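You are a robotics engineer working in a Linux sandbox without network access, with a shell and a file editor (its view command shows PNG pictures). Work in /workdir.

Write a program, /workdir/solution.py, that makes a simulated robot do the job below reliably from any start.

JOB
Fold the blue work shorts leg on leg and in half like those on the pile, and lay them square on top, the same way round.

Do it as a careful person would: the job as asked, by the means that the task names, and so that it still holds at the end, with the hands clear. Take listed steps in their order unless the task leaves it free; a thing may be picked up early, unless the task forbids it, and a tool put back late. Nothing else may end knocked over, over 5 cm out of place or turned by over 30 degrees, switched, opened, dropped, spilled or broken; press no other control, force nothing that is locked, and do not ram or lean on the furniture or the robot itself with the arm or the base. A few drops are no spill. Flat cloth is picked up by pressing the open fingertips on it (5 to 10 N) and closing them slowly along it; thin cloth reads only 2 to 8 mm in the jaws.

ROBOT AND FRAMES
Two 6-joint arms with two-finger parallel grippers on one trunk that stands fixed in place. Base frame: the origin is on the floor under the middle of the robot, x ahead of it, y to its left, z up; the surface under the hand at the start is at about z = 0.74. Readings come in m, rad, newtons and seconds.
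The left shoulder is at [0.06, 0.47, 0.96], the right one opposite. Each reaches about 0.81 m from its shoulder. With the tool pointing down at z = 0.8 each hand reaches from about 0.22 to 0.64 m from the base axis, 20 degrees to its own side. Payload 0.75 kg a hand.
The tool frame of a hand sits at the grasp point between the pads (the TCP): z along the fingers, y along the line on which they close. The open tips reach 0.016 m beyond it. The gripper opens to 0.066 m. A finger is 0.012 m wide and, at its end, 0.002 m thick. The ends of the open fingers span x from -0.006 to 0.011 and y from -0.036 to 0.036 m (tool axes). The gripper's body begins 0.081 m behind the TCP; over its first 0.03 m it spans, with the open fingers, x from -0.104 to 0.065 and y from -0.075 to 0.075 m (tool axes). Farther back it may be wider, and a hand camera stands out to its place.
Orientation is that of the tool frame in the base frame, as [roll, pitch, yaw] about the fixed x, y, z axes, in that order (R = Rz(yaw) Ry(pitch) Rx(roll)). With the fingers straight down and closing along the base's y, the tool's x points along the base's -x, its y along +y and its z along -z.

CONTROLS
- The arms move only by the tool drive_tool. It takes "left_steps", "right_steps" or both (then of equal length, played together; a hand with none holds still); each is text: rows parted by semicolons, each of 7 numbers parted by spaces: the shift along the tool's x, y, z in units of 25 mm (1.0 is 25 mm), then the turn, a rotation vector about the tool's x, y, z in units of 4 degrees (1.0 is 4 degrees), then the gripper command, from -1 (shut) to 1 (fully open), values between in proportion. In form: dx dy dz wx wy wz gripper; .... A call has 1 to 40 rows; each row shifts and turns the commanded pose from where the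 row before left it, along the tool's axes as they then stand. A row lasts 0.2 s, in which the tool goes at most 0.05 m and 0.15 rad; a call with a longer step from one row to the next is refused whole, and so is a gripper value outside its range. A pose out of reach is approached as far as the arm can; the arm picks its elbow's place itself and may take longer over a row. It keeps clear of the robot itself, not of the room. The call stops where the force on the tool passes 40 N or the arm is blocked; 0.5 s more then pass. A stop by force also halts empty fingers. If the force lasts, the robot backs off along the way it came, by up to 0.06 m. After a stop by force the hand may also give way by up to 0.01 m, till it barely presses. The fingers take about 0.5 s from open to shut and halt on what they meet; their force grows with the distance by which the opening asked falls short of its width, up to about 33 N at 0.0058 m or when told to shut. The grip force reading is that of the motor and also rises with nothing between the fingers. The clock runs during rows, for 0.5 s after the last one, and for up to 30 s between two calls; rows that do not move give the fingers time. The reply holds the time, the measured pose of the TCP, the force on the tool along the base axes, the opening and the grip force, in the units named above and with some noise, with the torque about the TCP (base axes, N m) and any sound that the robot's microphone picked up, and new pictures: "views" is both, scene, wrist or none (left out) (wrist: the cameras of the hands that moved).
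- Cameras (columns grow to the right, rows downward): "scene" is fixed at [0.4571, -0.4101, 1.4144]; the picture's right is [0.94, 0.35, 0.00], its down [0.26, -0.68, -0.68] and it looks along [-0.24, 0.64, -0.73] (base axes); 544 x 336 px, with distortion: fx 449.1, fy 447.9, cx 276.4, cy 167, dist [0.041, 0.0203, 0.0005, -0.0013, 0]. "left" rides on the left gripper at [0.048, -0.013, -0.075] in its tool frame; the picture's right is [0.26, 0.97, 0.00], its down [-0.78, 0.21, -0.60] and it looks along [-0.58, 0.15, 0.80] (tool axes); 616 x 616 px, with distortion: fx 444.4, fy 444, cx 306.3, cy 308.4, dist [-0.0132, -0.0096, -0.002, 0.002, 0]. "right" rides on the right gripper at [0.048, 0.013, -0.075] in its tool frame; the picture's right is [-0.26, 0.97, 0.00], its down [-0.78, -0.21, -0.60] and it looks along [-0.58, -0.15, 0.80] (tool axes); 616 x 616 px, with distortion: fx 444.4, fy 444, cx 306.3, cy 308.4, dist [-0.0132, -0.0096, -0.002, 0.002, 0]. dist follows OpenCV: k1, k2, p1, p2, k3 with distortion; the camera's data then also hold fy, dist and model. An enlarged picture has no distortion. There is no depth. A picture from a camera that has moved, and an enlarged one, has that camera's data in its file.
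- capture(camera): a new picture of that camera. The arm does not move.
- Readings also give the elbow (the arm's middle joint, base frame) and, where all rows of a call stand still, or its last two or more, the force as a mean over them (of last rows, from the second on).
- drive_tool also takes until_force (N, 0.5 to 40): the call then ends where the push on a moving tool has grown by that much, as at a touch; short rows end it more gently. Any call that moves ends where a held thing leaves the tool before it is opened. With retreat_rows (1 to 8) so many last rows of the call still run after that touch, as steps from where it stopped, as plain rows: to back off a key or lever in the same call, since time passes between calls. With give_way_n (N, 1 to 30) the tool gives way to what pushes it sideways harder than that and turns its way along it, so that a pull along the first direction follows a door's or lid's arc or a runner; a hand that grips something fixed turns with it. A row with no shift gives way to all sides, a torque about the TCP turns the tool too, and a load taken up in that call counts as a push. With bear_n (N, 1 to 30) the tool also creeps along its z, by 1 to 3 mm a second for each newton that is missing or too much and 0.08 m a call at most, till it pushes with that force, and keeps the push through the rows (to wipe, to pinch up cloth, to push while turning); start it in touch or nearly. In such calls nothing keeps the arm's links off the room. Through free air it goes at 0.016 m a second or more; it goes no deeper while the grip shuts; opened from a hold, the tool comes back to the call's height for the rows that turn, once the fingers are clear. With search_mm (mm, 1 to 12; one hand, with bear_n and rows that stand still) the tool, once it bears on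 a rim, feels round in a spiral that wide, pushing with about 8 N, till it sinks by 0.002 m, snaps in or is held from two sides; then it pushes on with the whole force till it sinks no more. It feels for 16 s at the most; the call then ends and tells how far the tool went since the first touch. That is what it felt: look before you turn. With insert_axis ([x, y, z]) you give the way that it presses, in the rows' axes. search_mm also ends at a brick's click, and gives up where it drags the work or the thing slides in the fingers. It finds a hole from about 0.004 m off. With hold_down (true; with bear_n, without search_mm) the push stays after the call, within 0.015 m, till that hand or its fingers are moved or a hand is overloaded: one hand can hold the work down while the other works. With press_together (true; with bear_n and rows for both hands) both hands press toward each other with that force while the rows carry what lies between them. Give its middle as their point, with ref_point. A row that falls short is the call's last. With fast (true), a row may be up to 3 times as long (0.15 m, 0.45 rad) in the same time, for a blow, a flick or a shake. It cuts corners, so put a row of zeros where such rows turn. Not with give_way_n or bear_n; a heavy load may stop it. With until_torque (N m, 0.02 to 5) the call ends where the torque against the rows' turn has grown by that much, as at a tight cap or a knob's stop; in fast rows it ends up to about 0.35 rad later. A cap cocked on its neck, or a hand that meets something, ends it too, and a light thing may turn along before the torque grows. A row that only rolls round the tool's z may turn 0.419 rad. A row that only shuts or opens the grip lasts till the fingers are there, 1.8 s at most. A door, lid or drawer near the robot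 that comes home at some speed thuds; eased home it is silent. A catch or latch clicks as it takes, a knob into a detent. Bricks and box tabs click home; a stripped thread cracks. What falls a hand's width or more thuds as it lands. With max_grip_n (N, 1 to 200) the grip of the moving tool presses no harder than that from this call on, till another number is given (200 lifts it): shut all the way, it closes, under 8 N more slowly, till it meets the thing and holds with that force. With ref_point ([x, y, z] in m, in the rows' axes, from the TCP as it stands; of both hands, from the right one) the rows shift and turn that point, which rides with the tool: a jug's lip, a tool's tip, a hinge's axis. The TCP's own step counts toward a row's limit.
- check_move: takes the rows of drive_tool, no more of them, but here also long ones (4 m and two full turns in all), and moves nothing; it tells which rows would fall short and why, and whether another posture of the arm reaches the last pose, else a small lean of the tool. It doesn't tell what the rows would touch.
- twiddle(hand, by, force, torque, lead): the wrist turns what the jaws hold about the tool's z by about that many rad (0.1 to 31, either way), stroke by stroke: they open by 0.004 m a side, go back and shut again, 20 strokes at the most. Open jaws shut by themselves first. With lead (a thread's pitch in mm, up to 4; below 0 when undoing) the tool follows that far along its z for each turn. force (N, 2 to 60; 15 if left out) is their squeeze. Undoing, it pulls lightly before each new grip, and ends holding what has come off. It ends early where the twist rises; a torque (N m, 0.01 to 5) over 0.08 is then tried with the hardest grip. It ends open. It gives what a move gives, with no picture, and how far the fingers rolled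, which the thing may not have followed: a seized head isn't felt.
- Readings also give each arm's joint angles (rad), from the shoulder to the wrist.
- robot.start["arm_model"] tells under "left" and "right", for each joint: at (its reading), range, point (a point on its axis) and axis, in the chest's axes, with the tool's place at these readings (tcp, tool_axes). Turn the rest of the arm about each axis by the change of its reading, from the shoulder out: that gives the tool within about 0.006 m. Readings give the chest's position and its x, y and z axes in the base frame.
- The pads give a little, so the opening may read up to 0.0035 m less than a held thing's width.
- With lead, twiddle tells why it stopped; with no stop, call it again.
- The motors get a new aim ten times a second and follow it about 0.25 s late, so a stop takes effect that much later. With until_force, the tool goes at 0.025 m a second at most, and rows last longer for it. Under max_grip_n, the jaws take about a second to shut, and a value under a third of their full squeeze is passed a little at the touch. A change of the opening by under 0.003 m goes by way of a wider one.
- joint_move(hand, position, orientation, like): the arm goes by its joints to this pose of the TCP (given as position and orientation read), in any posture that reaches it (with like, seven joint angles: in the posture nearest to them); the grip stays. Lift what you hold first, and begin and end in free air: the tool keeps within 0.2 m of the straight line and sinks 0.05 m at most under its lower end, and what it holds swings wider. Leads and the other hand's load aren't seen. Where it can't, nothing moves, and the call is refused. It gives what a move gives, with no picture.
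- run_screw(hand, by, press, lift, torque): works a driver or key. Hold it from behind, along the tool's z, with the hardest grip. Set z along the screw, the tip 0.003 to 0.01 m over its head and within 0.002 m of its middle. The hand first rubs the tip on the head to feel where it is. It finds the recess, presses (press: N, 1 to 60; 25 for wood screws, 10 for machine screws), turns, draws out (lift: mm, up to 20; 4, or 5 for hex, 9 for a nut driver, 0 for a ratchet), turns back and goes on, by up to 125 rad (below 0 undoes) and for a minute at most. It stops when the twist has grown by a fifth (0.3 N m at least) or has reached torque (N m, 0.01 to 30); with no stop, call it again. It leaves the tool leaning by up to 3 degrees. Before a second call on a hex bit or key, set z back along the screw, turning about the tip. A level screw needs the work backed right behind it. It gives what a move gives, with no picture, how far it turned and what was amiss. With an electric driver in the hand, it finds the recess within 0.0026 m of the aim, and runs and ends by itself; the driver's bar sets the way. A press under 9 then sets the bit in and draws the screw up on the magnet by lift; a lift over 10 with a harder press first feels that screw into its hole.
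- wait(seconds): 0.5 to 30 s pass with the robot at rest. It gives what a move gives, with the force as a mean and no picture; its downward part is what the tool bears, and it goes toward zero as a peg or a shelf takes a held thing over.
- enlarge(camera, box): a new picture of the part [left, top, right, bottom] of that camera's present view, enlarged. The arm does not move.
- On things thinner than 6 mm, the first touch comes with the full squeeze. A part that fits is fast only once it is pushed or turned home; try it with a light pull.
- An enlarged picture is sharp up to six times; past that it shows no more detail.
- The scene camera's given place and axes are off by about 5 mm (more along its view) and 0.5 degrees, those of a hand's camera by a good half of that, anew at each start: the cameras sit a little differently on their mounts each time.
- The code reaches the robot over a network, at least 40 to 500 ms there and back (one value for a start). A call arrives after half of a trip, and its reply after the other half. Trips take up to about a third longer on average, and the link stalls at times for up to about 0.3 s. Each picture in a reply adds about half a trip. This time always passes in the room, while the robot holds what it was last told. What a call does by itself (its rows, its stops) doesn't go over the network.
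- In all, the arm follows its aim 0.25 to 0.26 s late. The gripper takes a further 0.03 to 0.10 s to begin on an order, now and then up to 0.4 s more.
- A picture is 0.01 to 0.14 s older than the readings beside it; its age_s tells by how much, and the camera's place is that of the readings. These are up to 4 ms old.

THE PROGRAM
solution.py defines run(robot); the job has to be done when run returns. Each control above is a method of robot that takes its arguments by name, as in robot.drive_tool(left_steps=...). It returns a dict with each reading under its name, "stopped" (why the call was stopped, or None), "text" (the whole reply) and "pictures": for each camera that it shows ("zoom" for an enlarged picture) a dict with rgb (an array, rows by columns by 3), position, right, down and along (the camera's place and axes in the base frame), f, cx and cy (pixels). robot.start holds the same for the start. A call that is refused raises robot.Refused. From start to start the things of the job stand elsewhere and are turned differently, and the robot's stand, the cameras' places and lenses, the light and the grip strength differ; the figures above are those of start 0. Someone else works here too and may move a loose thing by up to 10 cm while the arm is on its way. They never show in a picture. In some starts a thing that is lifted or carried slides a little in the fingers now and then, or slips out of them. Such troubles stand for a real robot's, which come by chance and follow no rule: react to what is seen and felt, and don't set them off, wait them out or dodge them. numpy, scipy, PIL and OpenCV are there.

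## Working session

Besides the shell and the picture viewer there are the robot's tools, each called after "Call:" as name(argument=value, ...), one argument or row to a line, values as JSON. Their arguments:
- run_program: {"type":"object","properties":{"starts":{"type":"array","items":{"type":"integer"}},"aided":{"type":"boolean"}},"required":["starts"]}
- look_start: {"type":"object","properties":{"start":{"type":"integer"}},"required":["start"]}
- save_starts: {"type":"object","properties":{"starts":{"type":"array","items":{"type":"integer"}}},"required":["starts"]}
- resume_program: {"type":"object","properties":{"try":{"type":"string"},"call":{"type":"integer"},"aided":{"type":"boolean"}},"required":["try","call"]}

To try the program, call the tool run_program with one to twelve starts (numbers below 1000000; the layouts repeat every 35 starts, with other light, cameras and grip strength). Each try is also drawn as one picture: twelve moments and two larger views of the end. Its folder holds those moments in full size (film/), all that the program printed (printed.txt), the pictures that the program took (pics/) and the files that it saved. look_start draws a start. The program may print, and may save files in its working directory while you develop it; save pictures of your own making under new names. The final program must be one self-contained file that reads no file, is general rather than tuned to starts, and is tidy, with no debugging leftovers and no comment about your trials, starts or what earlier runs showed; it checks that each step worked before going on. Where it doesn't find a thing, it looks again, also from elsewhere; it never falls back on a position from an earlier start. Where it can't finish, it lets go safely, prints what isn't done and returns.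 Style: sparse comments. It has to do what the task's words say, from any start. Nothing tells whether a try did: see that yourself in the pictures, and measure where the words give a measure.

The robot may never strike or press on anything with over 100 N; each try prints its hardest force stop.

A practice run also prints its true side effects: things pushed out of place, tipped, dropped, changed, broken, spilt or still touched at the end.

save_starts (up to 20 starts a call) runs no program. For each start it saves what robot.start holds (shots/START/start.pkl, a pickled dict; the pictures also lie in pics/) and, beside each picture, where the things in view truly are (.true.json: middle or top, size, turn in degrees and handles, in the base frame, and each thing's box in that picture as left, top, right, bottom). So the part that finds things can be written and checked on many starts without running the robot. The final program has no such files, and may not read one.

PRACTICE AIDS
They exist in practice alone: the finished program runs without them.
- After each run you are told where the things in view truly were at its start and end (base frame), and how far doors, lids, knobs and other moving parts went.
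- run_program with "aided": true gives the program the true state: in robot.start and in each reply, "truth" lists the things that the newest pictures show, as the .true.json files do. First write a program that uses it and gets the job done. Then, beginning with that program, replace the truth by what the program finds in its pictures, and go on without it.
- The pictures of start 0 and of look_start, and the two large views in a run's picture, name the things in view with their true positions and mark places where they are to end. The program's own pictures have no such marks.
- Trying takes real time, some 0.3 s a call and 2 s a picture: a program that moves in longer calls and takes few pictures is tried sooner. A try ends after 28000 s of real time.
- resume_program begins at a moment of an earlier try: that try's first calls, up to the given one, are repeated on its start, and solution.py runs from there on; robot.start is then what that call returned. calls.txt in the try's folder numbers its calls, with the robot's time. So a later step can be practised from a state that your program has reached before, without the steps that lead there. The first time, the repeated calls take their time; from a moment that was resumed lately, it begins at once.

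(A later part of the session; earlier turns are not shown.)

View /workdir/pics/m.png

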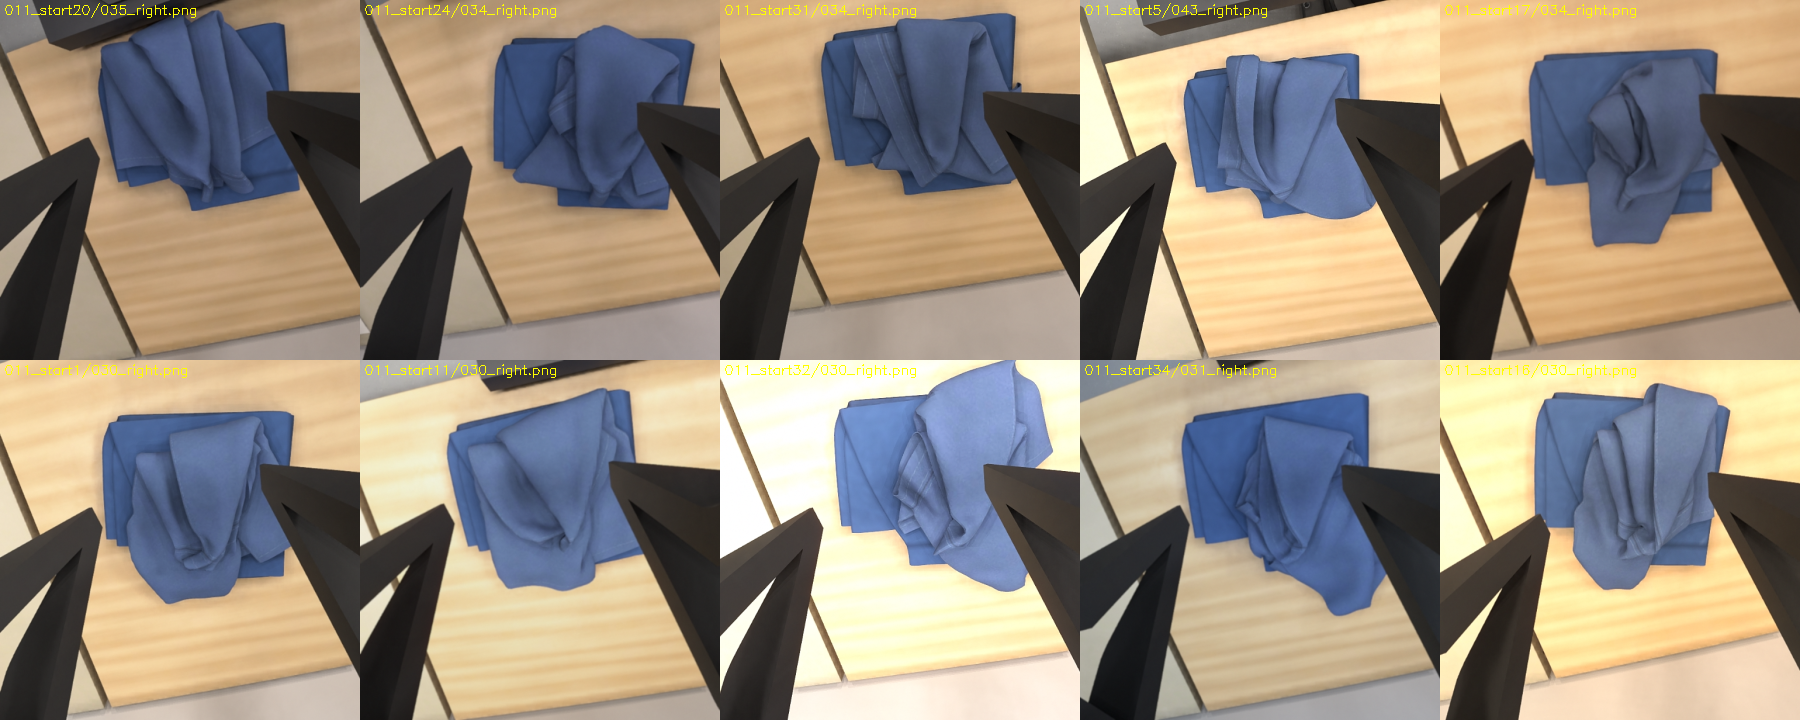

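View /workdir/runs/011_start20/film.png

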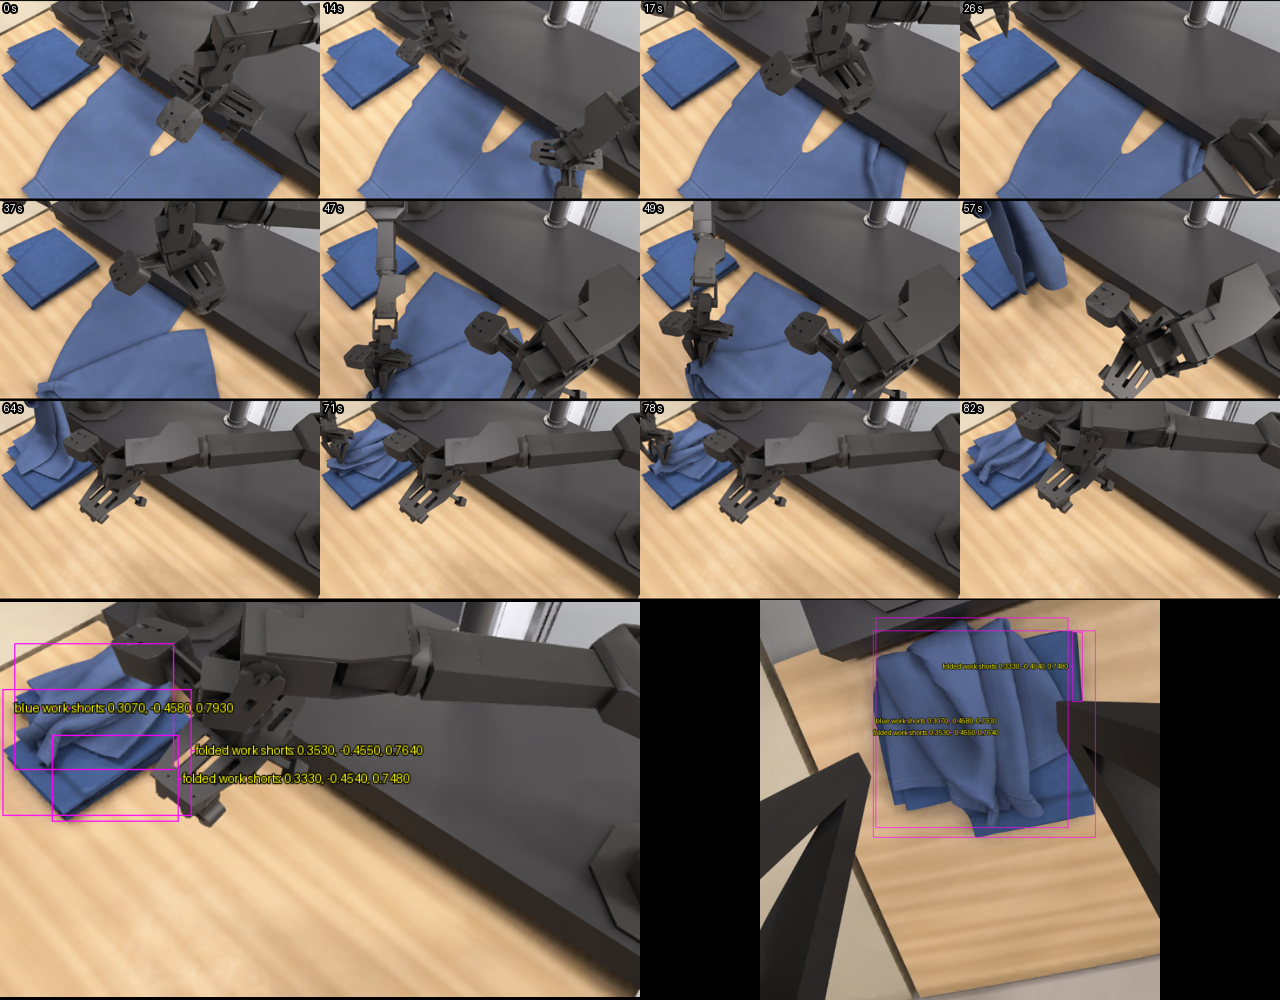

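```bash
cd /workdir; ls; ls dev runs | head -120; cat dev/base2.py
```

```text
dev
pics
runs
shots
solution.py
start0
dev:
base0.py
base1.py
base2.py
e1.py
e2.py
e3.py
e4.py
e5.py
e6.py
e7.py
e8.py
fake.py
ids.py
mont.py
viz.py

runs:
002_start1
004_start11
005_start11
006_start10
006_start20
006_start6
006_start9
007_start10
007_start20
007_start3
007_start6
007_start9
008_start0
008_start10
008_start13
008_start16
008_start17
008_start2
008_start21
008_start22
008_start3
008_start4
009_start1
009_start11
009_start17
009_start20
009_start24
009_start31
009_start32
009_start34
009_start5
009_start7
010_start1
010_start11
010_start15
010_start20
010_start24
010_start26
010_start31
010_start32
010_start34
010_start5
011_start1
011_start11
011_start16
011_start17
011_start20
011_start24
011_start31
011_start32
011_start34
011_start5
import time, pickle
import numpy as np, cv2
from scipy.spatial.transform import Rotation as Rot
np.set_printoptions(precision=3, suppress=True, linewidth=170)
SH = {'left': np.array([0.06, 0.47, 0.96]), 'right': np.array([0.06, -0.47, 0.96])}
DOWN = np.diag([-1.0, 1.0, -1.0]); TABLE = 0.74
LOG = open('log.txt', 'w')
def say(*a): print(*a, file=LOG, flush=True)
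class Quit(Exception): pass
def Rz(a): return Rot.from_euler('z', a).as_matrix()
def R2(a): return np.array([[np.cos(a), -np.sin(a)], [np.sin(a), np.cos(a)]])
def unit(a): return np.array([np.cos(a), np.sin(a)])
def swing(t, toward): return Rot.from_rotvec(np.array([np.sin(toward), -np.cos(toward), 0.0]) * t).as_matrix()
def ori(yaw=0.0, tilt=0.0, toward=None): return swing(tilt, yaw if toward is None else toward) @ Rz(yaw) @ DOWN
def heading(h, p): return np.arctan2(p[1] - SH[h][1], p[0] - SH[h][0])
def tcp(tip, R): return np.asarray(tip, float) - 0.016 * R[:, 2]
def margin(h, tip, R):
    w = np.asarray(tip) - 0.216 * R[:, 2] - SH[h]
    r, z = np.hypot(w[0], w[1]), w[2]
    d = np.hypot(r, z); a, c = 0.3059, 0.3
    if d >= a + c: return -(d - a - c) * 10 - 0.3
    up = np.arctan2(r, z) - np.arccos(np.clip((a * a + d * d - c * c) / (2 * a * d), -1, 1))
    bend = np.pi - np.arccos(np.clip((a * a + c * c - d * d) / (2 * a * c), -1, 1))
    fa = up + bend
    f = np.array([w[0] / r * np.sin(fa), w[1] / r * np.sin(fa), np.cos(fa)])
    wb = np.arccos(np.clip(f @ R[:, 2], -1, 1))
    dn = np.array([w[0] / r * np.cos(fa), w[1] / r * np.cos(fa), -np.sin(fa)])
    return min(dn @ R[:, 2] - 0.1, 1.2217 - (up - 0.1974), bend - 0.2, 2.199 - wb, 3.1 - 0.1974 - bend, up - 0.1974 + 1.8)
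def lean(h, tip, R, need=0.08, toward=None, most=1.4):
    hd = heading(h, tip) if toward is None else toward; best = None
    for t in sorted(np.arange(-0.7, most, 0.02), key=abs):
        Q = swing(t, hd) @ R; m = margin(h, tip, Q)
        if best is None or m > best[0]: best = (m, Q)
        if m >= need: break
    if best[0] < 0.02: say('UNREACHABLE', h, np.array(tip), best[0])
    if best[0] < -0.1: raise Quit(f'unreachable {h} {tip}')
    return best[1]
def pinch_ori(h, xy, yaw, tilt=0.0):
    """closing axis level"""
    return lean(h, [xy[0], xy[1], TABLE - 0.02], ori(yaw, tilt), 0.1, yaw, 0.82 - tilt)
class B:
    def __init__(s, robot):
        s.r = robot; s.last = dict(robot.start); s.log = []; s.C = None
        s.cmd = {h: s.pose(h) for h in SH}
        s.grip = {h: (1.0 if s.last[h + '_width'] > 0.05 else -1.0) for h in SH}
        s.note(robot.start, 'start')
    def pose(s, h):
        R = Rot.from_euler('xyz', s.last[h + '_orientation']).as_matrix()
        return np.array(s.last[h + '_position']) + 0.016 * R[:, 2], R
    def note(s, rep, tag):
        s.last.update(rep); s.log.append((tag, {k: v for k, v in rep.items() if k != 'pictures'}, dict(s.cmd)))
        for t in rep.get('truth') or []:
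            if 'corners' in t:
                s.C = np.array(t['corners']); s.mid = np.array(t['centre'])
                if tag in ('look', 'end', 'away', 'pull'): say('   truth', t['centre'], s.C[:, :2].tolist(), t['top_z'])
    def play(s, paths, grips=None, tag='', **kw):
        n = len(next(iter(paths.values())))
        for i in range(0, n, 40):
            a = {}
            for h, P in paths.items():
                G = grips[h] if grips and h in grips else [s.grip[h]] * n; rows = []
                for (p, R), g in zip(P[i:i + 40], G[i:i + 40]):
                    p0, R0 = s.cmd[h]
                    rows.append(' '.join(f'{v:.4f}' for v in (*(R0.T @ (tcp(p, R) - tcp(p0, R0)) / 0.025), *(np.degrees(Rot.from_matrix(R0.T @ R).as_rotvec()) / 4), g)))
                    s.cmd[h] = (np.array(p, float), R); s.grip[h] = g
                a[h + '_steps'] = '; '.join(rows)
            k = dict(kw)
            if i + 40 < n: k.pop('views', None)
            rep = s.r.drive_tool(**a, **k); s.note(rep, tag)
            odd = [l for l in rep['text'].split('\n') if any(w in l for w in ('reach', 'stop', 'sound', 'left the'))]
            for l in odd: say('   !!', l[:150])
            for h in paths:
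                p, R = s.pose(h)
                say(f"#{len(s.log)-1} [{s.last['time_s']:.1f}] {tag} {h} p={p} e={((p-s.cmd[h][0])*1000).round()} re={np.degrees(Rot.from_matrix(R@s.cmd[h][1].T).as_rotvec()).round(1)} F={s.last[h+'_force']} w={s.last[h+'_width']} g={s.last[h+'_grip_force']}")
            s.cut = bool(rep['stopped'] or any('reach' in l for l in odd))
            if s.cut:
                for h in paths: s.cmd[h] = s.pose(h)
                break
        return rep
    def go(s, ways, step=0.035, turn=0.13, grips=None, hold=0, tag='go', **kw):
        for attempt in range(2):
            paths = {h: [] for h in ways}; cur = {h: s.cmd[h] for h in ways}
            for k in range(len(next(iter(ways.values())))):
                n = 1
                for h in ways:
                    p, R = ways[h][k]
                    n = max(n, int(np.ceil(np.linalg.norm(np.array(p) - cur[h][0]) / step - 1e-6)), int(np.ceil(Rot.from_matrix(cur[h][1].T @ R).magnitude() / turn)))
                for h in ways:
                    p, R = ways[h][k]; p = np.array(p, float); p0, R0 = cur[h]; w = Rot.from_matrix(R0.T @ R).as_rotvec()
                    for t in np.arange(1, n + 1) / n:
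                        Q = R0 @ Rot.from_rotvec(w * t).as_matrix(); q = p0 + (p - p0) * t
                        if margin(h, q, Q) < 0.01: say('   LOW MARGIN', h, q, margin(h, q, Q))
                        paths[h].append((q, Q))
                    cur[h] = (p, R)
            for h in ways: paths[h] += [paths[h][-1]] * hold
            n = len(paths[h])
            rep = s.play(paths, {h: [g] * n for h, g in grips.items()} if grips else None, tag=tag, **kw)
            if not s.cut or 'force' in str(rep['stopped']): break
            near = int(np.argmin([sum(np.linalg.norm(np.array(ways[h][k][0]) - s.cmd[h][0]) for h in ways) for k in range(len(ways[h]))]))
            ways = {h: ways[h][min(near + 1, len(ways[h]) - 1):] for h in ways}
        return rep
    def pinch(s, spots, force=12, z=TABLE, **kw):
        """spots: hand -> (xy of the held point, R, side); side: way toward the cloth's body or None"""
        sh = {}
        for h, (xy, R, side) in spots.items():
            y = R[:, 1] * [1, 1, 0]; sh[h] = np.zeros(3) if side is None else 0.031 * np.sign(y[:2] @ side) * y
        at = lambda h, dz: (np.array([*spots[h][0], z + dz]) - sh[h], spots[h][1])
        for attempt in range(3):
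            s.go({h: [at(h, 0.08), at(h, 0.012), at(h, -0.002)] for h in spots}, grips={h: 1 for h in spots}, step=0.045, tag='hover')
            for again in range(3):
                g0 = {h: min(1.0, s.last[h + '_width'] / 0.033 - 1) for h in spots}; g0 = {h: 1.0 if g > 0.9 else g for h, g in g0.items()}
                n = max(2, int(round(4 * (max(g0.values()) + 1)))); T = [0, 0] + list(np.arange(1, n + 1) / n) + [1]
                P = {h: [(s.cmd[h][0] + sh[h] * t * (g0[h] + 1) / 2 + [0, 0, 1e-4 * i], s.cmd[h][1]) for i, t in enumerate(T)] for h in spots}
                s.play(P, {h: [g0[h] - (g0[h] + 1) * t for t in T] for h in spots}, tag='pinch', bear_n=force)
                if not s.cut: break
            s.go({h: [(s.cmd[h][0] + [0, 0, 0.04], s.cmd[h][1])] for h in spots}, step=0.025, tag='up', **kw)
            for h in spots:
                p, R = s.cmd[h]; d = (s.pose(h)[0][2] + 0.008 - p[2]) / R[2, 2]
                s.cmd[h] = (p + d * R[:, 2], R); say('   crept', h, round(d, 4))
            spots = {h: v for h, v in spots.items() if s.last[h + '_width'] < 0.001}
            if not spots: return True
            say('EMPTY', list(spots))
        raise Quit('empty')
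    def release(s, hands, opening=0.5, rise=0.08, **kw):
        s.play({h: [s.cmd[h]] * 3 for h in hands}, {h: [(opening - 1) / 2, opening, opening] for h in hands}, tag='open')
        s.go({h: [(s.cmd[h][0] + [0, 0, rise], s.cmd[h][1])] for h in hands}, tag='away', **kw)
def run(robot):
    b = B(robot); t0 = time.time()
    try: exp(b, which(robot))
    except Quit as e: print('QUIT', e)
    finally:
        print('real', round(time.time() - t0), 'sim', b.last['time_s']); pickle.dump(b.log, open('log.pkl', 'wb'))
```

```bash
cd /workdir; cat dev/e7.py; cat dev/e8.py; cat dev/fake.py; cat dev/ids.py; cat dev/viz.py; cat dev/mont.py
```

```text
PLAN = {20: (1, 0.28, 0.0, 0), 24: (1, 0.22, 0.0, 0), 5: (1, 0.28, -0.1, 0), 31: (1, 0.33, 0.1, 0), 1: (1, 0.28, 0.1, 1), 32: (1, 0.22, 0.0, 1), 11: (1, 0.28, 0.1, 0), 34: (-1, 0.28, 0.0, 0), 15: (-1, 0.22, 0.0, 1), 26: (-1, 0.28, 0.1, 0)}
def look(b, y=0.0, g=1):
    b.go({'left': [([0.30, y + 0.2, 1.1], ori(-0.5, -0.2))], 'right': [([0.30, y - 0.2, 1.1], ori(0.5, -0.2))]}, grips={'left': g, 'right': g}, step=0.047, views='both', tag='look')
def flat_pose(C):
    P = C[:, :2]; o = np.argsort(P[:, 0]); hem, waist = P[o[:2]].mean(0), P[o[2:]].mean(0); u = waist - hem
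    return (hem + waist) / 2, np.arctan2(u[1], u[0])
def shift(b, sg, goal):
    c, a = flat_pose(b.C); h = 'left' if sg > 0 else 'right'; v = sg * unit(a + np.pi / 2)
    p = c - 0.03 * unit(a) + 0.21 * v; R = pinch_ori(h, p, a - sg * 0.0)
    b.go({h: [([*p, 0.88], R)]}, step=0.047); b.pinch({h: (p, R, -v)})
    q = p + goal - c
    b.go({h: [([*p, 0.755], R), ([*q, 0.755], R), ([*q, 0.745], R)]}, step=0.03, tag='shift'); b.release([h]); look(b, 0.05 * sg, -1)
def fold(b, sg, H, rot, sym):
    c, a = flat_pose(b.C); say('FLAT', c, np.degrees(a))
    wh, hh = ('right', 'left') if sg > 0 else ('left', 'right')
    U = {wh: 0.17, hh: -0.165 - 0.02 * sym}; L = {wh: 0.175 - 0.01 * sym, hh: 0.283}
    def spot(h, c, a, q): return c + U[h] * unit(a) - sg * q * L[h] * unit(a + np.pi / 2)
    p0 = {h: spot(h, c, a, 1) for h in SH}; yaw = {hh: a - sg * np.pi / 2, wh: heading(wh, p0[wh]) + sg * 0.15}
    R0 = {h: pinch_ori(h, p0[h], yaw[h]) for h in SH}
    b.go({h: [([*p0[h], 0.9], R0[h])] for h in SH}, step=0.047, grips={h: 1 for h in SH})
    b.pinch({h: (p0[h], R0[h], None if sym else -U[h] * unit(a)) for h in SH}, views='both')
    a2 = a - sg * rot; c2 = np.array([0.415, -sg * 0.135])
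    def at(t, q, z):
        o = {}
        for h in SH:
            p = np.array([*spot(h, c + (c2 - c) * t, a + (a2 - a) * t, q), 0.755 + z * L[h]])
            o[h] = (p, lean(h, p, ori(yaw[h] + (a2 - a) * t, 0.3 * (h == hh)), 0.1))
        return o
    W = lambda pts: {h: [p[h] for p in pts] for h in SH}
    k = H / 0.283; lag = {0.22: 0.56, 0.28: 0.37, 0.33: 0.2}[H]
    b.go(W([at(0, 0.9, 0.25), at(0, lag, k)]), step=0.03, views='both', tag='lift')
    b.go(W([at(0.5, lag, k), at(1, lag, k)]), step=0.025, views='both', tag='pull')
    b.go(W([at(1, 0.1, 0.75), at(1, -0.3, 0.55)]), step=0.03, views='both', tag='fold')
    b.go(W([at(1, -0.6, 0.38), at(1, -0.85, 0.2), at(1, -1, 0.08), at(1, -1, 0)]), step=0.03, views='both', tag='fold')
    b.release(SH); look(b)
    return c2, a2
def exp(b, me):
    sg, H, rot, sym = PLAN[me]
    c, a = flat_pose(b.C); goal = np.array([0.425 if c[0] < 0.44 else 0.445, 0.115 * sg])
    if np.linalg.norm(goal - c) > 0.015: shift(b, sg, goal)
    fold(b, sg, H, rot, sym)
PILE = {1: (0.427, -0.535, -100), 5: (0.387, -0.465, -92), 7: (0.431, -0.457, -88), 11: (0.35, -0.556, -87), 17: (0.427, -0.542, -97), 20: (0.353, -0.455, -92), 24: (0.441, -0.443, -107), 31: (0.493, -0.474, -95), 32: (0.433, -0.54, -99), 34: (0.375, -0.577, -96), 15: (0.425, -0.578, -84), 16: (0.448, -0.563, -105)}
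PLAN = {20: ('A', 0.145, 0.05), 24: ('A', 0.125, 0.06), 31: ('A', 0.145, 0.075), 5: ('A', 0.145, 0.04), 1: ('B', 0.145, 0.05), 11: ('B', 0.145, 0.075), 32: ('B', 0.11, 0.05), 34: ('B', 0.125, 0.04), 17: ('A', 0.125, 0.075), 16: ('B', 0.125, 0.06)}
def look(b, y=0.0):
    b.go({'left': [([0.33, y + 0.2, 1.08], ori(-0.5, -0.2))], 'right': [([0.33, y - 0.2, 1.08], ori(0.5, -0.2))]}, grips={'left': 1, 'right': 1}, step=0.047, views='both', tag='look')
def flat_pose(C):
    P = C[:, :2]; o = np.argsort(P[:, 0]); w = P[o[2:]]; w = w[np.argsort(w[:, 1])]; v = w[1] - w[0]; a = np.arctan2(v[1], v[0]) - np.pi / 2
    return w.mean(0), a
def pose(h, xy, z, R, toward=None): p = np.array([*xy, z]); return p, lean(h, p, R, 0.08, toward)
def shift(b, goal):
    w, a = flat_pose(b.C); c = w - 0.25 * unit(a); d = goal - w; e = d / np.linalg.norm(d)
    if e[0] < -0.55: e = np.array([-0.55, 0.835])
    p = c + 0.2 * e; R = pinch_ori('left', p, np.arctan2(e[1], e[0]) - np.pi / 2, -0.3)
    b.go({'left': [([*p, 0.9], R)]}, step=0.047); b.pinch({'left': (p, R, -e)})
    q = p + d; q[0] = max(q[0], 0.26)
    b.go({'left': [([*p, 0.755], R), ([*q, 0.755], R), ([*q, 0.745], R)]}, step=0.03, tag='shift'); b.release(['left']); look(b)
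def waistfold(b, w, a, R0, L=0.148):
    u, v = unit(a), unit(a + np.pi / 2)
    at = lambda q, z, k: pose('left', w - 0.025 * u + q * L * v, 0.755 + z, ori(a - 0.55 * k, 0.0))
    b.go({'left': [at(0.85, 0.05, 0), at(0.4, 0.1, 0.3), at(-0.2, 0.1, 0.7), at(-0.7, 0.055, 1), at(-1.0, 0.025, 1), at(-1.05, 0.008, 1)]}, step=0.03, views='both', tag='fold')
    b.release(['left'])
def first(b, how):
    if how == 'A':
        shift(b, np.array([0.585, 0.12]))
        w, a = flat_pose(b.C); say('WAIST', w, np.degrees(a)); u, v = unit(a), unit(a + np.pi / 2)
        p = w - 0.025 * u + 0.148 * v; R = pinch_ori('left', p, a)
        b.go({'left': [([*p, 0.88], R)], 'right': [pose('right', [0.4, -0.28], 1.0, ori(0.9, 0.1))]}, step=0.047); b.pinch({'left': (p, R, -v)}, views='both')
    else:
        w0, a0 = flat_pose(b.C); u, v = unit(a0), unit(a0 + np.pi / 2); S = {'left': 1, 'right': -1}
        p = {h: w0 - 0.025 * u + S[h] * 0.148 * v for h in SH}; R0 = {h: pinch_ori(h, p[h], a0 + 0.6 * heading(h, p[h])) for h in SH}
        b.go({h: [([*p[h], 0.88], R0[h])] for h in SH}, step=0.047); b.pinch({h: (p[h], R0[h], -S[h] * v) for h in SH}, views='both')
        w, a = np.array([0.575, 0.10]), -0.2
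        def at(t, z, dx=0.0):
            aa = a0 + (a - a0) * t; c = w0 + (w - w0) * t + dx * unit(aa)
            return {h: pose(h, c - 0.025 * unit(aa) + S[h] * 0.146 * unit(aa + np.pi / 2), z, ori(aa - S[h] * 0.3)) for h in SH}
        W = lambda pts: {h: [q[h] for q in pts] for h in SH}
        b.go(W([at(0, 0.82, -0.02), at(0.3, 0.98, -0.08), at(1, 1.0, -0.14)]), step=0.03, views='both', tag='lift')
        b.go(W([at(1, 0.88, -0.11), at(1, 0.8, -0.05), at(1, 0.765, -0.01), at(1, 0.75)]), step=0.03, views='both', tag='lay')
        b.release(['right']); b.go({'right': [pose('right', [0.4, -0.28], 1.0, ori(0.9, 0.1))]}, step=0.047); R = None
    waistfold(b, w, a, R); look(b)
    return w, a
def second(b, me, w, a, V, D):
    u, v = unit(a), unit(a + np.pi / 2); P = b.C[:, :2]; ends = []
    for g in (w, w - 0.197 * v):
        i = np.argmin(np.linalg.norm(P - g, axis=1)); ends.append(P[i] if np.linalg.norm(P[i] - g) < 0.035 else g)
    say('ENDS', ends, w, w - 0.197 * v)
    v = (ends[0] - ends[1]) / np.linalg.norm(ends[0] - ends[1]); a = np.arctan2(v[1], v[0]) - np.pi / 2; u = unit(a)
    p = ends[1] + (0.197 - V) * v - D * u
    for yaw in np.arange(a + np.pi / 2, 0.5, -0.05):
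        t = [t for t in np.arange(0, 0.7, 0.03) if margin('right', [*(p + 0.03 * u), 0.715], ori(yaw, t)) > 0.06]
        if t: break
    R = ori(yaw, t[0] if t else 0.8); say('YAW', np.degrees(yaw - a), t[:1])
    b.go({'right': [([*p, 0.88], R)], 'left': [pose('left', [0.45, 0.3], 1.0, ori(-1.5, 0.1))]}, step=0.047); b.pinch({'right': (p, R, -u)}, force=14, views='both')
    hold = lambda n: [b.cmd['left']] * n; K = dict(step=0.03, views='both')
    b.go({'right': [pose('right', p - 0.02 * u, 0.86, R, a)], 'left': hold(1)}, tag='lift', **K)
    b.go({'right': [pose('right', [0.45, -0.08], 1.02, R, a)], 'left': hold(1)}, tag='lift', **K)
    b.go({'right': [pose('right', [0.40, -0.17], 1.15, R, a), pose('right', [0.38, -0.25], 1.24, R, a)], 'left': [pose('left', [0.45, 0.2], 1.0, ori(-1.5, 0.5))] * 2}, hold=4, tag='hang', **K)
    px, py, pa = PILE[me]; pa = np.radians(pa + 90); pc = np.array([px, py]); pu, pl = unit(pa), unit(pa + np.pi / 2); top = 0.772
    Rp = Rz(pa - a) @ R
    at = lambda q, z, t=0.0: pose('right', pc + q * pu + (0.158 - V) * pl, top + z, swing(t, pa) @ Rp, pa)
    ex = 0.05 - D
    b.go({'right': [at(0.2, 0.46 + ex)], 'left': [pose('left', [0.42, 0.02], 0.98, ori(-1.45, 0.5))]}, hold=4, turn=0.08, tag='carry', **K)
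    b.go({'right': [at(0.16, 0.42 + ex), at(0.05, 0.38 + ex), at(-0.09, 0.33 + ex)], 'left': hold(3)}, tag='lay', **K)
    b.go({'right': [at(-0.12, 0.21 + ex, -0.2)], 'left': hold(1)}, tag='lay', **K)
    b.go({'right': [at(-0.06, 0.16 + ex), at(0.0, 0.1 + ex), at(0.05 + ex, 0.05), at(0.08 + ex, 0.025)], 'left': hold(4)}, tag='lay', **K)
    b.release(['right'])
    b.go({'right': [pose('right', [px - 0.05, py], 1.1, ori(0, -0.35))], 'left': [pose('left', [0.42, 0.05], 1.03, ori(-1.45, 0.35))]}, grips={'right': 1, 'left': 1}, step=0.047, views='both', tag='end')
def exp(b, me):
    how, V, D = PLAN[me]
    w, a = first(b, how)
    second(b, me, w, a, V, D)
"""kinematic dry run: python3 dev/fake.py START"""
import sys, pickle, os, numpy as np, importlib.util
from scipy.spatial.transform import Rotation as Rot
os.makedirs('/tmp/fk', exist_ok=True); os.chdir('/tmp/fk')
spec = importlib.util.spec_from_file_location('s', '/workdir/solution.py'); S = importlib.util.module_from_spec(spec); spec.loader.exec_module(S)
class Rb:
    class Refused(Exception): pass
    def __init__(s, n):
        import json, glob
        s.start = pickle.load(open(f'/workdir/shots/{n}/start.pkl', 'rb')); s.st = dict(s.start)
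        s.start['truth'] = json.load(open(f'/workdir/shots/{n}/pics/000_right.true.json'))['things']
    def drive_tool(s, **k):
        n = 0
        for h in ('left', 'right'):
            if h + '_steps' not in k: continue
            p = np.array(s.st[h + '_position']); R = Rot.from_euler('xyz', s.st[h + '_orientation']).as_matrix()
            rows = np.array([[float(v) for v in r.split()] for r in k[h + '_steps'].split(';')]); n = len(rows)
            assert n <= 40
            for r in rows:
                assert np.linalg.norm(r[:3]) * 0.025 <= 0.0501 and np.radians(4 * np.linalg.norm(r[3:6])) <= 0.1501 and abs(r[6]) <= 1, r
                p = p + R @ r[:3] * 0.025; R = R @ Rot.from_rotvec(np.radians(4 * r[3:6])).as_matrix()
            s.st[h + '_position'] = list(p); s.st[h + '_orientation'] = list(Rot.from_matrix(R).as_euler('xyz')); s.st[h + '_width'] = max(0.005, (r[6] + 1) * 0.033)
        s.st['time_s'] += 0.2 * n + 0.8; s.st['text'] = ''; s.st.pop('truth', None)
        return dict(s.st)
if __name__ == '__main__':
    r = Rb(int(sys.argv[1]))
    if hasattr(S, 'shift'):
        t0 = S.shift
        def shift(b, goal):
            c, a = S.flat_pose(b.C); t0(b, goal); b.C = b.C + [*(goal - c), 0]
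        S.shift = shift
    S.run(r); os.system("grep -E 'UNREACH|LOW|YAW' log.txt | head -4")
IDS = {0: (0.3251, 0.1411, 1.0334), 1: (0.3175, 0.1571, 1.0595), 2: (0.3259, 0.1397, 1.0613), 3: (0.3263, 0.1392, 1.0354), 4: (0.338, 0.1064, 1.0139), 5: (0.3582, 0.2161, 1.0422), 6: (0.3529, 0.2252, 1.047), 7: (0.3926, 0.2285, 1.0204), 8: (0.2739, 0.0959, 1.0734), 9: (0.3894, 0.2764, 1.0377), 10: (0.3258, 0.1378, 0.994), 11: (0.2815, 0.0695, 1.0621), 12: (0.3532, 0.2242, 1.0712), 13: (0.4099, 0.1887, 0.9717), 14: (0.3441, 0.0806, 0.9678), 15: (0.2856, 0.0525, 1.0429), 16: (0.3885, 0.1533, 0.9819), 17: (0.2727, 0.1004, 1.0678), 18: (0.2822, 0.0682, 1.0591), 19: (0.3354, 0.1134, 1.0089), 20: (0.3491, 0.2308, 1.0479), 21: (0.3799, 0.1746, 0.9718), 22: (0.3182, 0.1555, 1.0419), 23: (0.3807, 0.1719, 0.9847), 24: (0.4304, 0.2471, 0.9971), 25: (0.3353, 0.1136, 1.033), 26: (0.2897, 0.0152, 1.0496), 27: (0.347, 0.0686, 0.9884), 28: (0.3285, 0.1329, 1.0065), 29: (0.3714, 0.1923, 0.9865), 30: (0.3615, 0.21, 1.039), 31: (0.356, 0.2193, 0.9751), 32: (0.3768, 0.182, 0.9979), 33: (0.3296, 0.1306, 1.0557), 34: (0.3473, 0.0679, 0.9832)}
def which(robot):
    p = np.array(robot.start['left_position'])
    return min(IDS, key=lambda i: np.linalg.norm(p - IDS[i]))
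import json, cv2, numpy as np, pickle, glob, os
from mont import mont
def load(path):
    c = json.load(open(path.replace('.png', '.json')))
    for k in ('position', 'right', 'down', 'along', 'dist'):
        if k in c: c[k] = np.array(c[k], float)
    c['rgb'] = cv2.imread(path)[:, :, ::-1].copy()
    return c
def project(c, P):
    d = P - c['position']
    z = d @ c['along']; zz = np.maximum(z, 1e-6)
    x = d @ c['right'] / zz; y = d @ c['down'] / zz
    k1, k2, p1, p2, k3 = c.get('dist', np.zeros(5)); r2 = x * x + y * y
    ok = (z > 0.01) & (r2 < 1.3)
    s = 1 + k1 * r2 + k2 * r2 ** 2
    u = c['cx'] + c['f'] * (x * s + 2 * p1 * x * y + p2 * (r2 + 2 * x * x))
    v = c['cy'] + c.get('fy', c['f']) * (y * s + p1 * (r2 + 2 * y * y) + 2 * p2 * x * y)
    return np.where(ok, u, -99), np.where(ok, v, -99)
def top(c, z=0.743, box=(0.0, 0.95, -0.9, 0.6), res=0.002, grid=True):
    xs = np.arange(box[1], box[0], -res); ys = np.arange(box[3], box[2], -res)
    X, Y = np.meshgrid(xs, ys, indexing='ij')
    u, v = project(c, np.stack([X, Y, np.full_like(X, z)], -1))
    im = cv2.remap(c['rgb'][:, :, ::-1], u.astype('f4'), v.astype('f4'), cv2.INTER_LINEAR)
    if grid:
        for x in np.arange(np.ceil(box[0] * 10) / 10, box[1], 0.1):
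            r = int(round((box[1] - x) / res)); im[r:r + 1, ::4] = (0, 255, 0); cv2.putText(im, f'{x:.1f}', (0, r), 0, 0.4, (0, 255, 0))
        for y in np.arange(np.ceil(box[2] * 10) / 10, box[3], 0.1):
            r = int(round((box[3] - y) / res)); im[::4, r:r + 1] = (0, 255, 0); cv2.putText(im, f'{y:.1f}', (r, im.shape[0] - 3), 0, 0.4, (0, 255, 0))
    return im
import sys, cv2, numpy as np
def mont(files, out, cols=3, w=616):
    ims = []
    for f in files:
        im = cv2.imread(f) if isinstance(f, str) else f
        im = cv2.resize(im, (w, int(im.shape[0] * w / im.shape[1])), interpolation=cv2.INTER_AREA)
        if isinstance(f, str): cv2.putText(im, '/'.join(f.split('/')[-3::2]) if f.count('/') > 1 else f, (4, 14), 0, 0.45, (0, 255, 255), 1)
        ims.append(im)
    rows = []
    for i in range(0, len(ims), cols):
        r = ims[i:i + cols]; H = max(x.shape[0] for x in r)
        r = [np.pad(x, ((0, H - x.shape[0]), (0, 0), (0, 0))) for x in r] + [np.zeros((H, w, 3), np.uint8)] * (cols - len(r))
        rows.append(np.hstack(r))
    cv2.imwrite(out, np.vstack(rows))
if __name__ == '__main__':
    import os; mont([f for f in sys.argv[3:] if os.path.exists(f)], '/workdir/pics/m.png', int(sys.argv[1]), int(sys.argv[2]))
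```

View /workdir/start0/pics/000_scene.png

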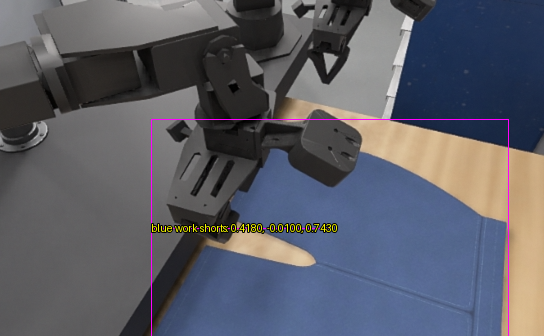

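```bash
cd /workdir; ls runs/010_start20 runs/010_start20/pics runs/010_start20/film; cat runs/010_start20/calls.txt | cut -c1-150; cat shots/20/pics/000_scene.true.json
```

```text
runs/010_start20:
calls.txt
film
film.png
log.pkl
log.txt
pics
printed.txt
solution.py

runs/010_start20/film:
00_0s.png
01_7s.png
02_13s.png
03_15s.png
04_21s.png
05_26s.png
06_26s.png
07_33s.png
08_34s.png
09_40s.png
10_42s.png
11_43s.png

runs/010_start20/pics:
000_left.json
000_left.png
000_right.json
000_right.png
000_scene.json
000_scene.png
010_left.json
010_left.png
010_right.json
010_right.png
010_scene.json
010_scene.png
016_left.json
016_left.png
016_right.json
016_right.png
016_scene.json
016_scene.png
021_left.json
021_left.png
021_right.json
021_right.png
021_scene.json
021_scene.png
026_left.json
026_left.png
026_right.json
026_right.png
026_scene.json
026_scene.png
1 1.6 s drive_tool
2 3.5 s drive_tool
3 6.6 s drive_tool
4 7.9 s drive_tool
5 9.4 s drive_tool
6 11.3 s drive_tool
7 12.8 s drive_tool
8 15.3 s drive_tool
9 18.9 s drive_tool
10 20.4 s drive_tool
11 21.5 s drive_tool
12 24.6 s drive_tool
13 26.0 s drive_tool
14 28.2 s drive_tool
15 29.3 s drive_tool
16 32.4 s drive_tool
17 33.7 s drive_tool
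18 36.0 s drive_tool
19 37.1 s drive_tool
20 40.2 s drive_tool
21 41.8 s drive_tool
{"time_s": 0.0, "things": [{"name": "blue work shorts", "centre": [0.418, 0.09, 0.743], "corners": [[0.18, -0.227, 0.746], [0.659, -0.105, 0.75], [0.66, 0.288, 0.746], [0.18, 0.407, 0.746]], "top_z": 0.757, "box": [35, 112, 481, 340]}, {"name": "folded work shorts", "centre": [0.353, -0.455, 0.764], "size": [0.317, 0.278, 0.016], "yaw": -92.0, "tilt": 0, "foot_top_z": [0.756, 0.772], "box": [1, 44, 153, 181]}, {"name": "folded work shorts", "centre": [0.333, -0.454, 0.748], "size": [0.317, 0.278, 0.016], "yaw": -95.0, "tilt": 0, "foot_top_z": [0.737, 0.758], "box": [44, 49, 169, 186]}]}
```

View /workdir/shots/20/pics/000_scene.png

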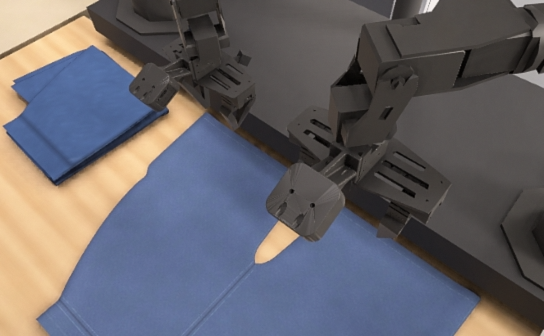

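View /workdir/runs/010_start20/film.png

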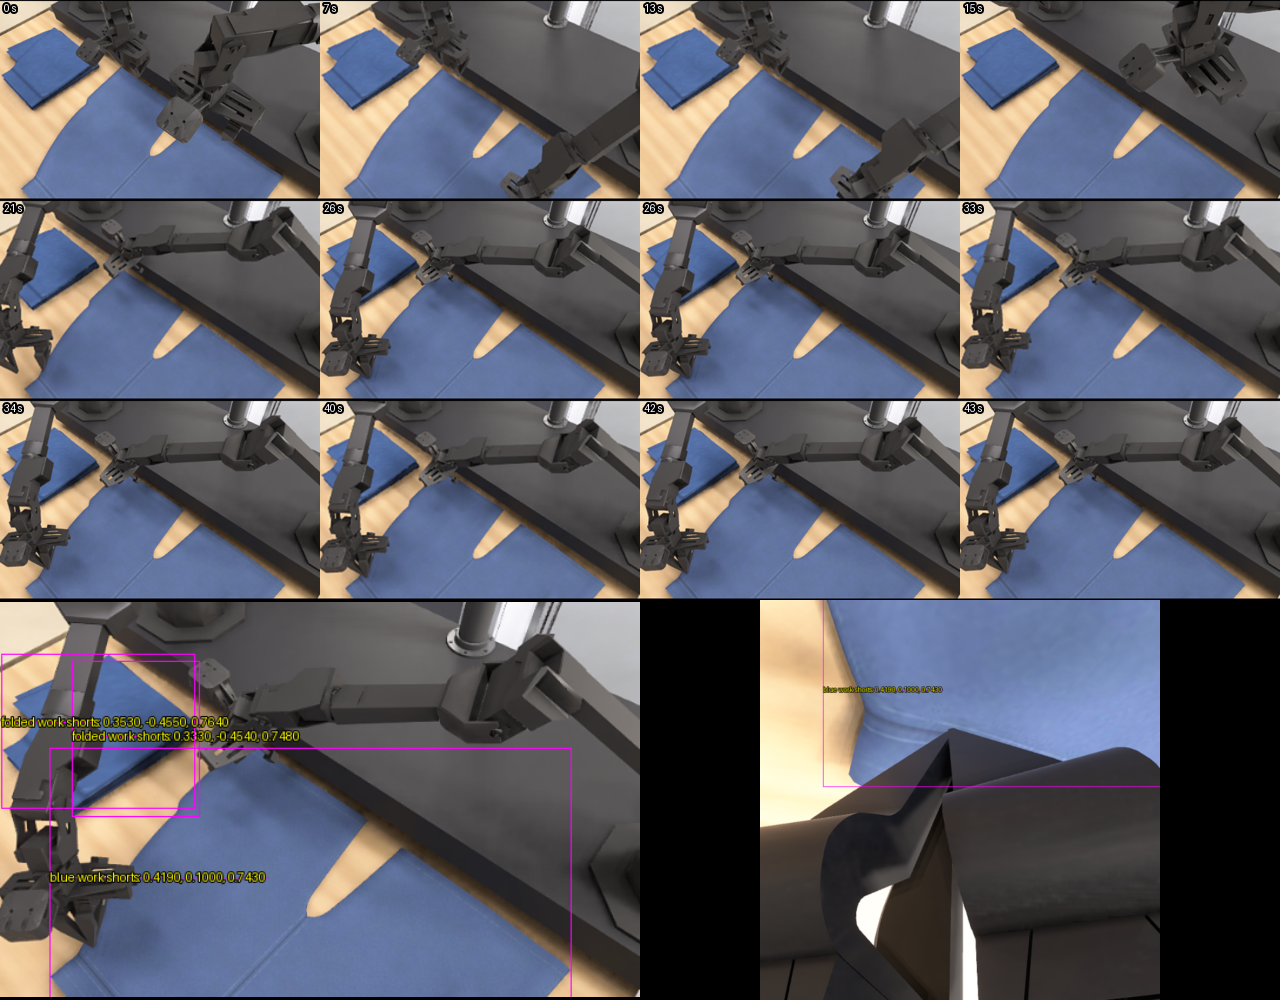

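```bash
cd /workdir; ls runs/008_start0/pics | head -40; ls runs/011_start20/pics; ls pics
```

```text
000_left.json
000_left.png
000_right.json
000_right.png
000_scene.json
000_scene.png
001_left.json
001_left.png
001_right.json
001_right.png
002_left.json
002_left.png
002_right.json
002_right.png
003_left.json
003_left.png
003_right.json
003_right.png
005_left.json
005_left.png
005_right.json
005_right.png
006_left.json
006_left.png
006_right.json
006_right.png
008_left.json
008_left.png
008_right.json
008_right.png
009_left.json
009_left.png
009_right.json
009_right.png
010_left.json
010_left.png
010_right.json
010_right.png
012_left.json
012_left.png
000_left.json
000_left.png
000_right.json
000_right.png
000_scene.json
000_scene.png
010_left.json
010_left.png
010_right.json
010_right.png
010_scene.json
010_scene.png
015_left.json
015_left.png
015_scene.json
015_scene.png
016_left.json
016_left.png
016_scene.json
016_scene.png
019_left.json
019_left.png
019_right.json
019_right.png
019_scene.json
019_scene.png
024_right.json
024_right.png
024_scene.json
024_scene.png
025_left.json
025_left.png
025_right.json
025_right.png
025_scene.json
025_scene.png
026_left.json
026_left.png
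026_right.json
026_right.png
026_scene.json
026_scene.png
027_left.json
027_left.png
027_right.json
027_right.png
027_scene.json
027_scene.png
028_left.json
028_left.png
028_right.json
028_right.png
028_scene.json
028_scene.png
029_left.json
029_left.png
029_right.json
029_right.png
029_scene.json
029_scene.png
030_left.json
030_left.png
030_right.json
030_right.png
030_scene.json
030_scene.png
031_left.json
031_left.png
031_right.json
031_right.png
031_scene.json
031_scene.png
035_left.json
035_left.png
035_right.json
035_right.png
035_scene.json
035_scene.png
m.png
m_scene.png
m_scene2.png
```

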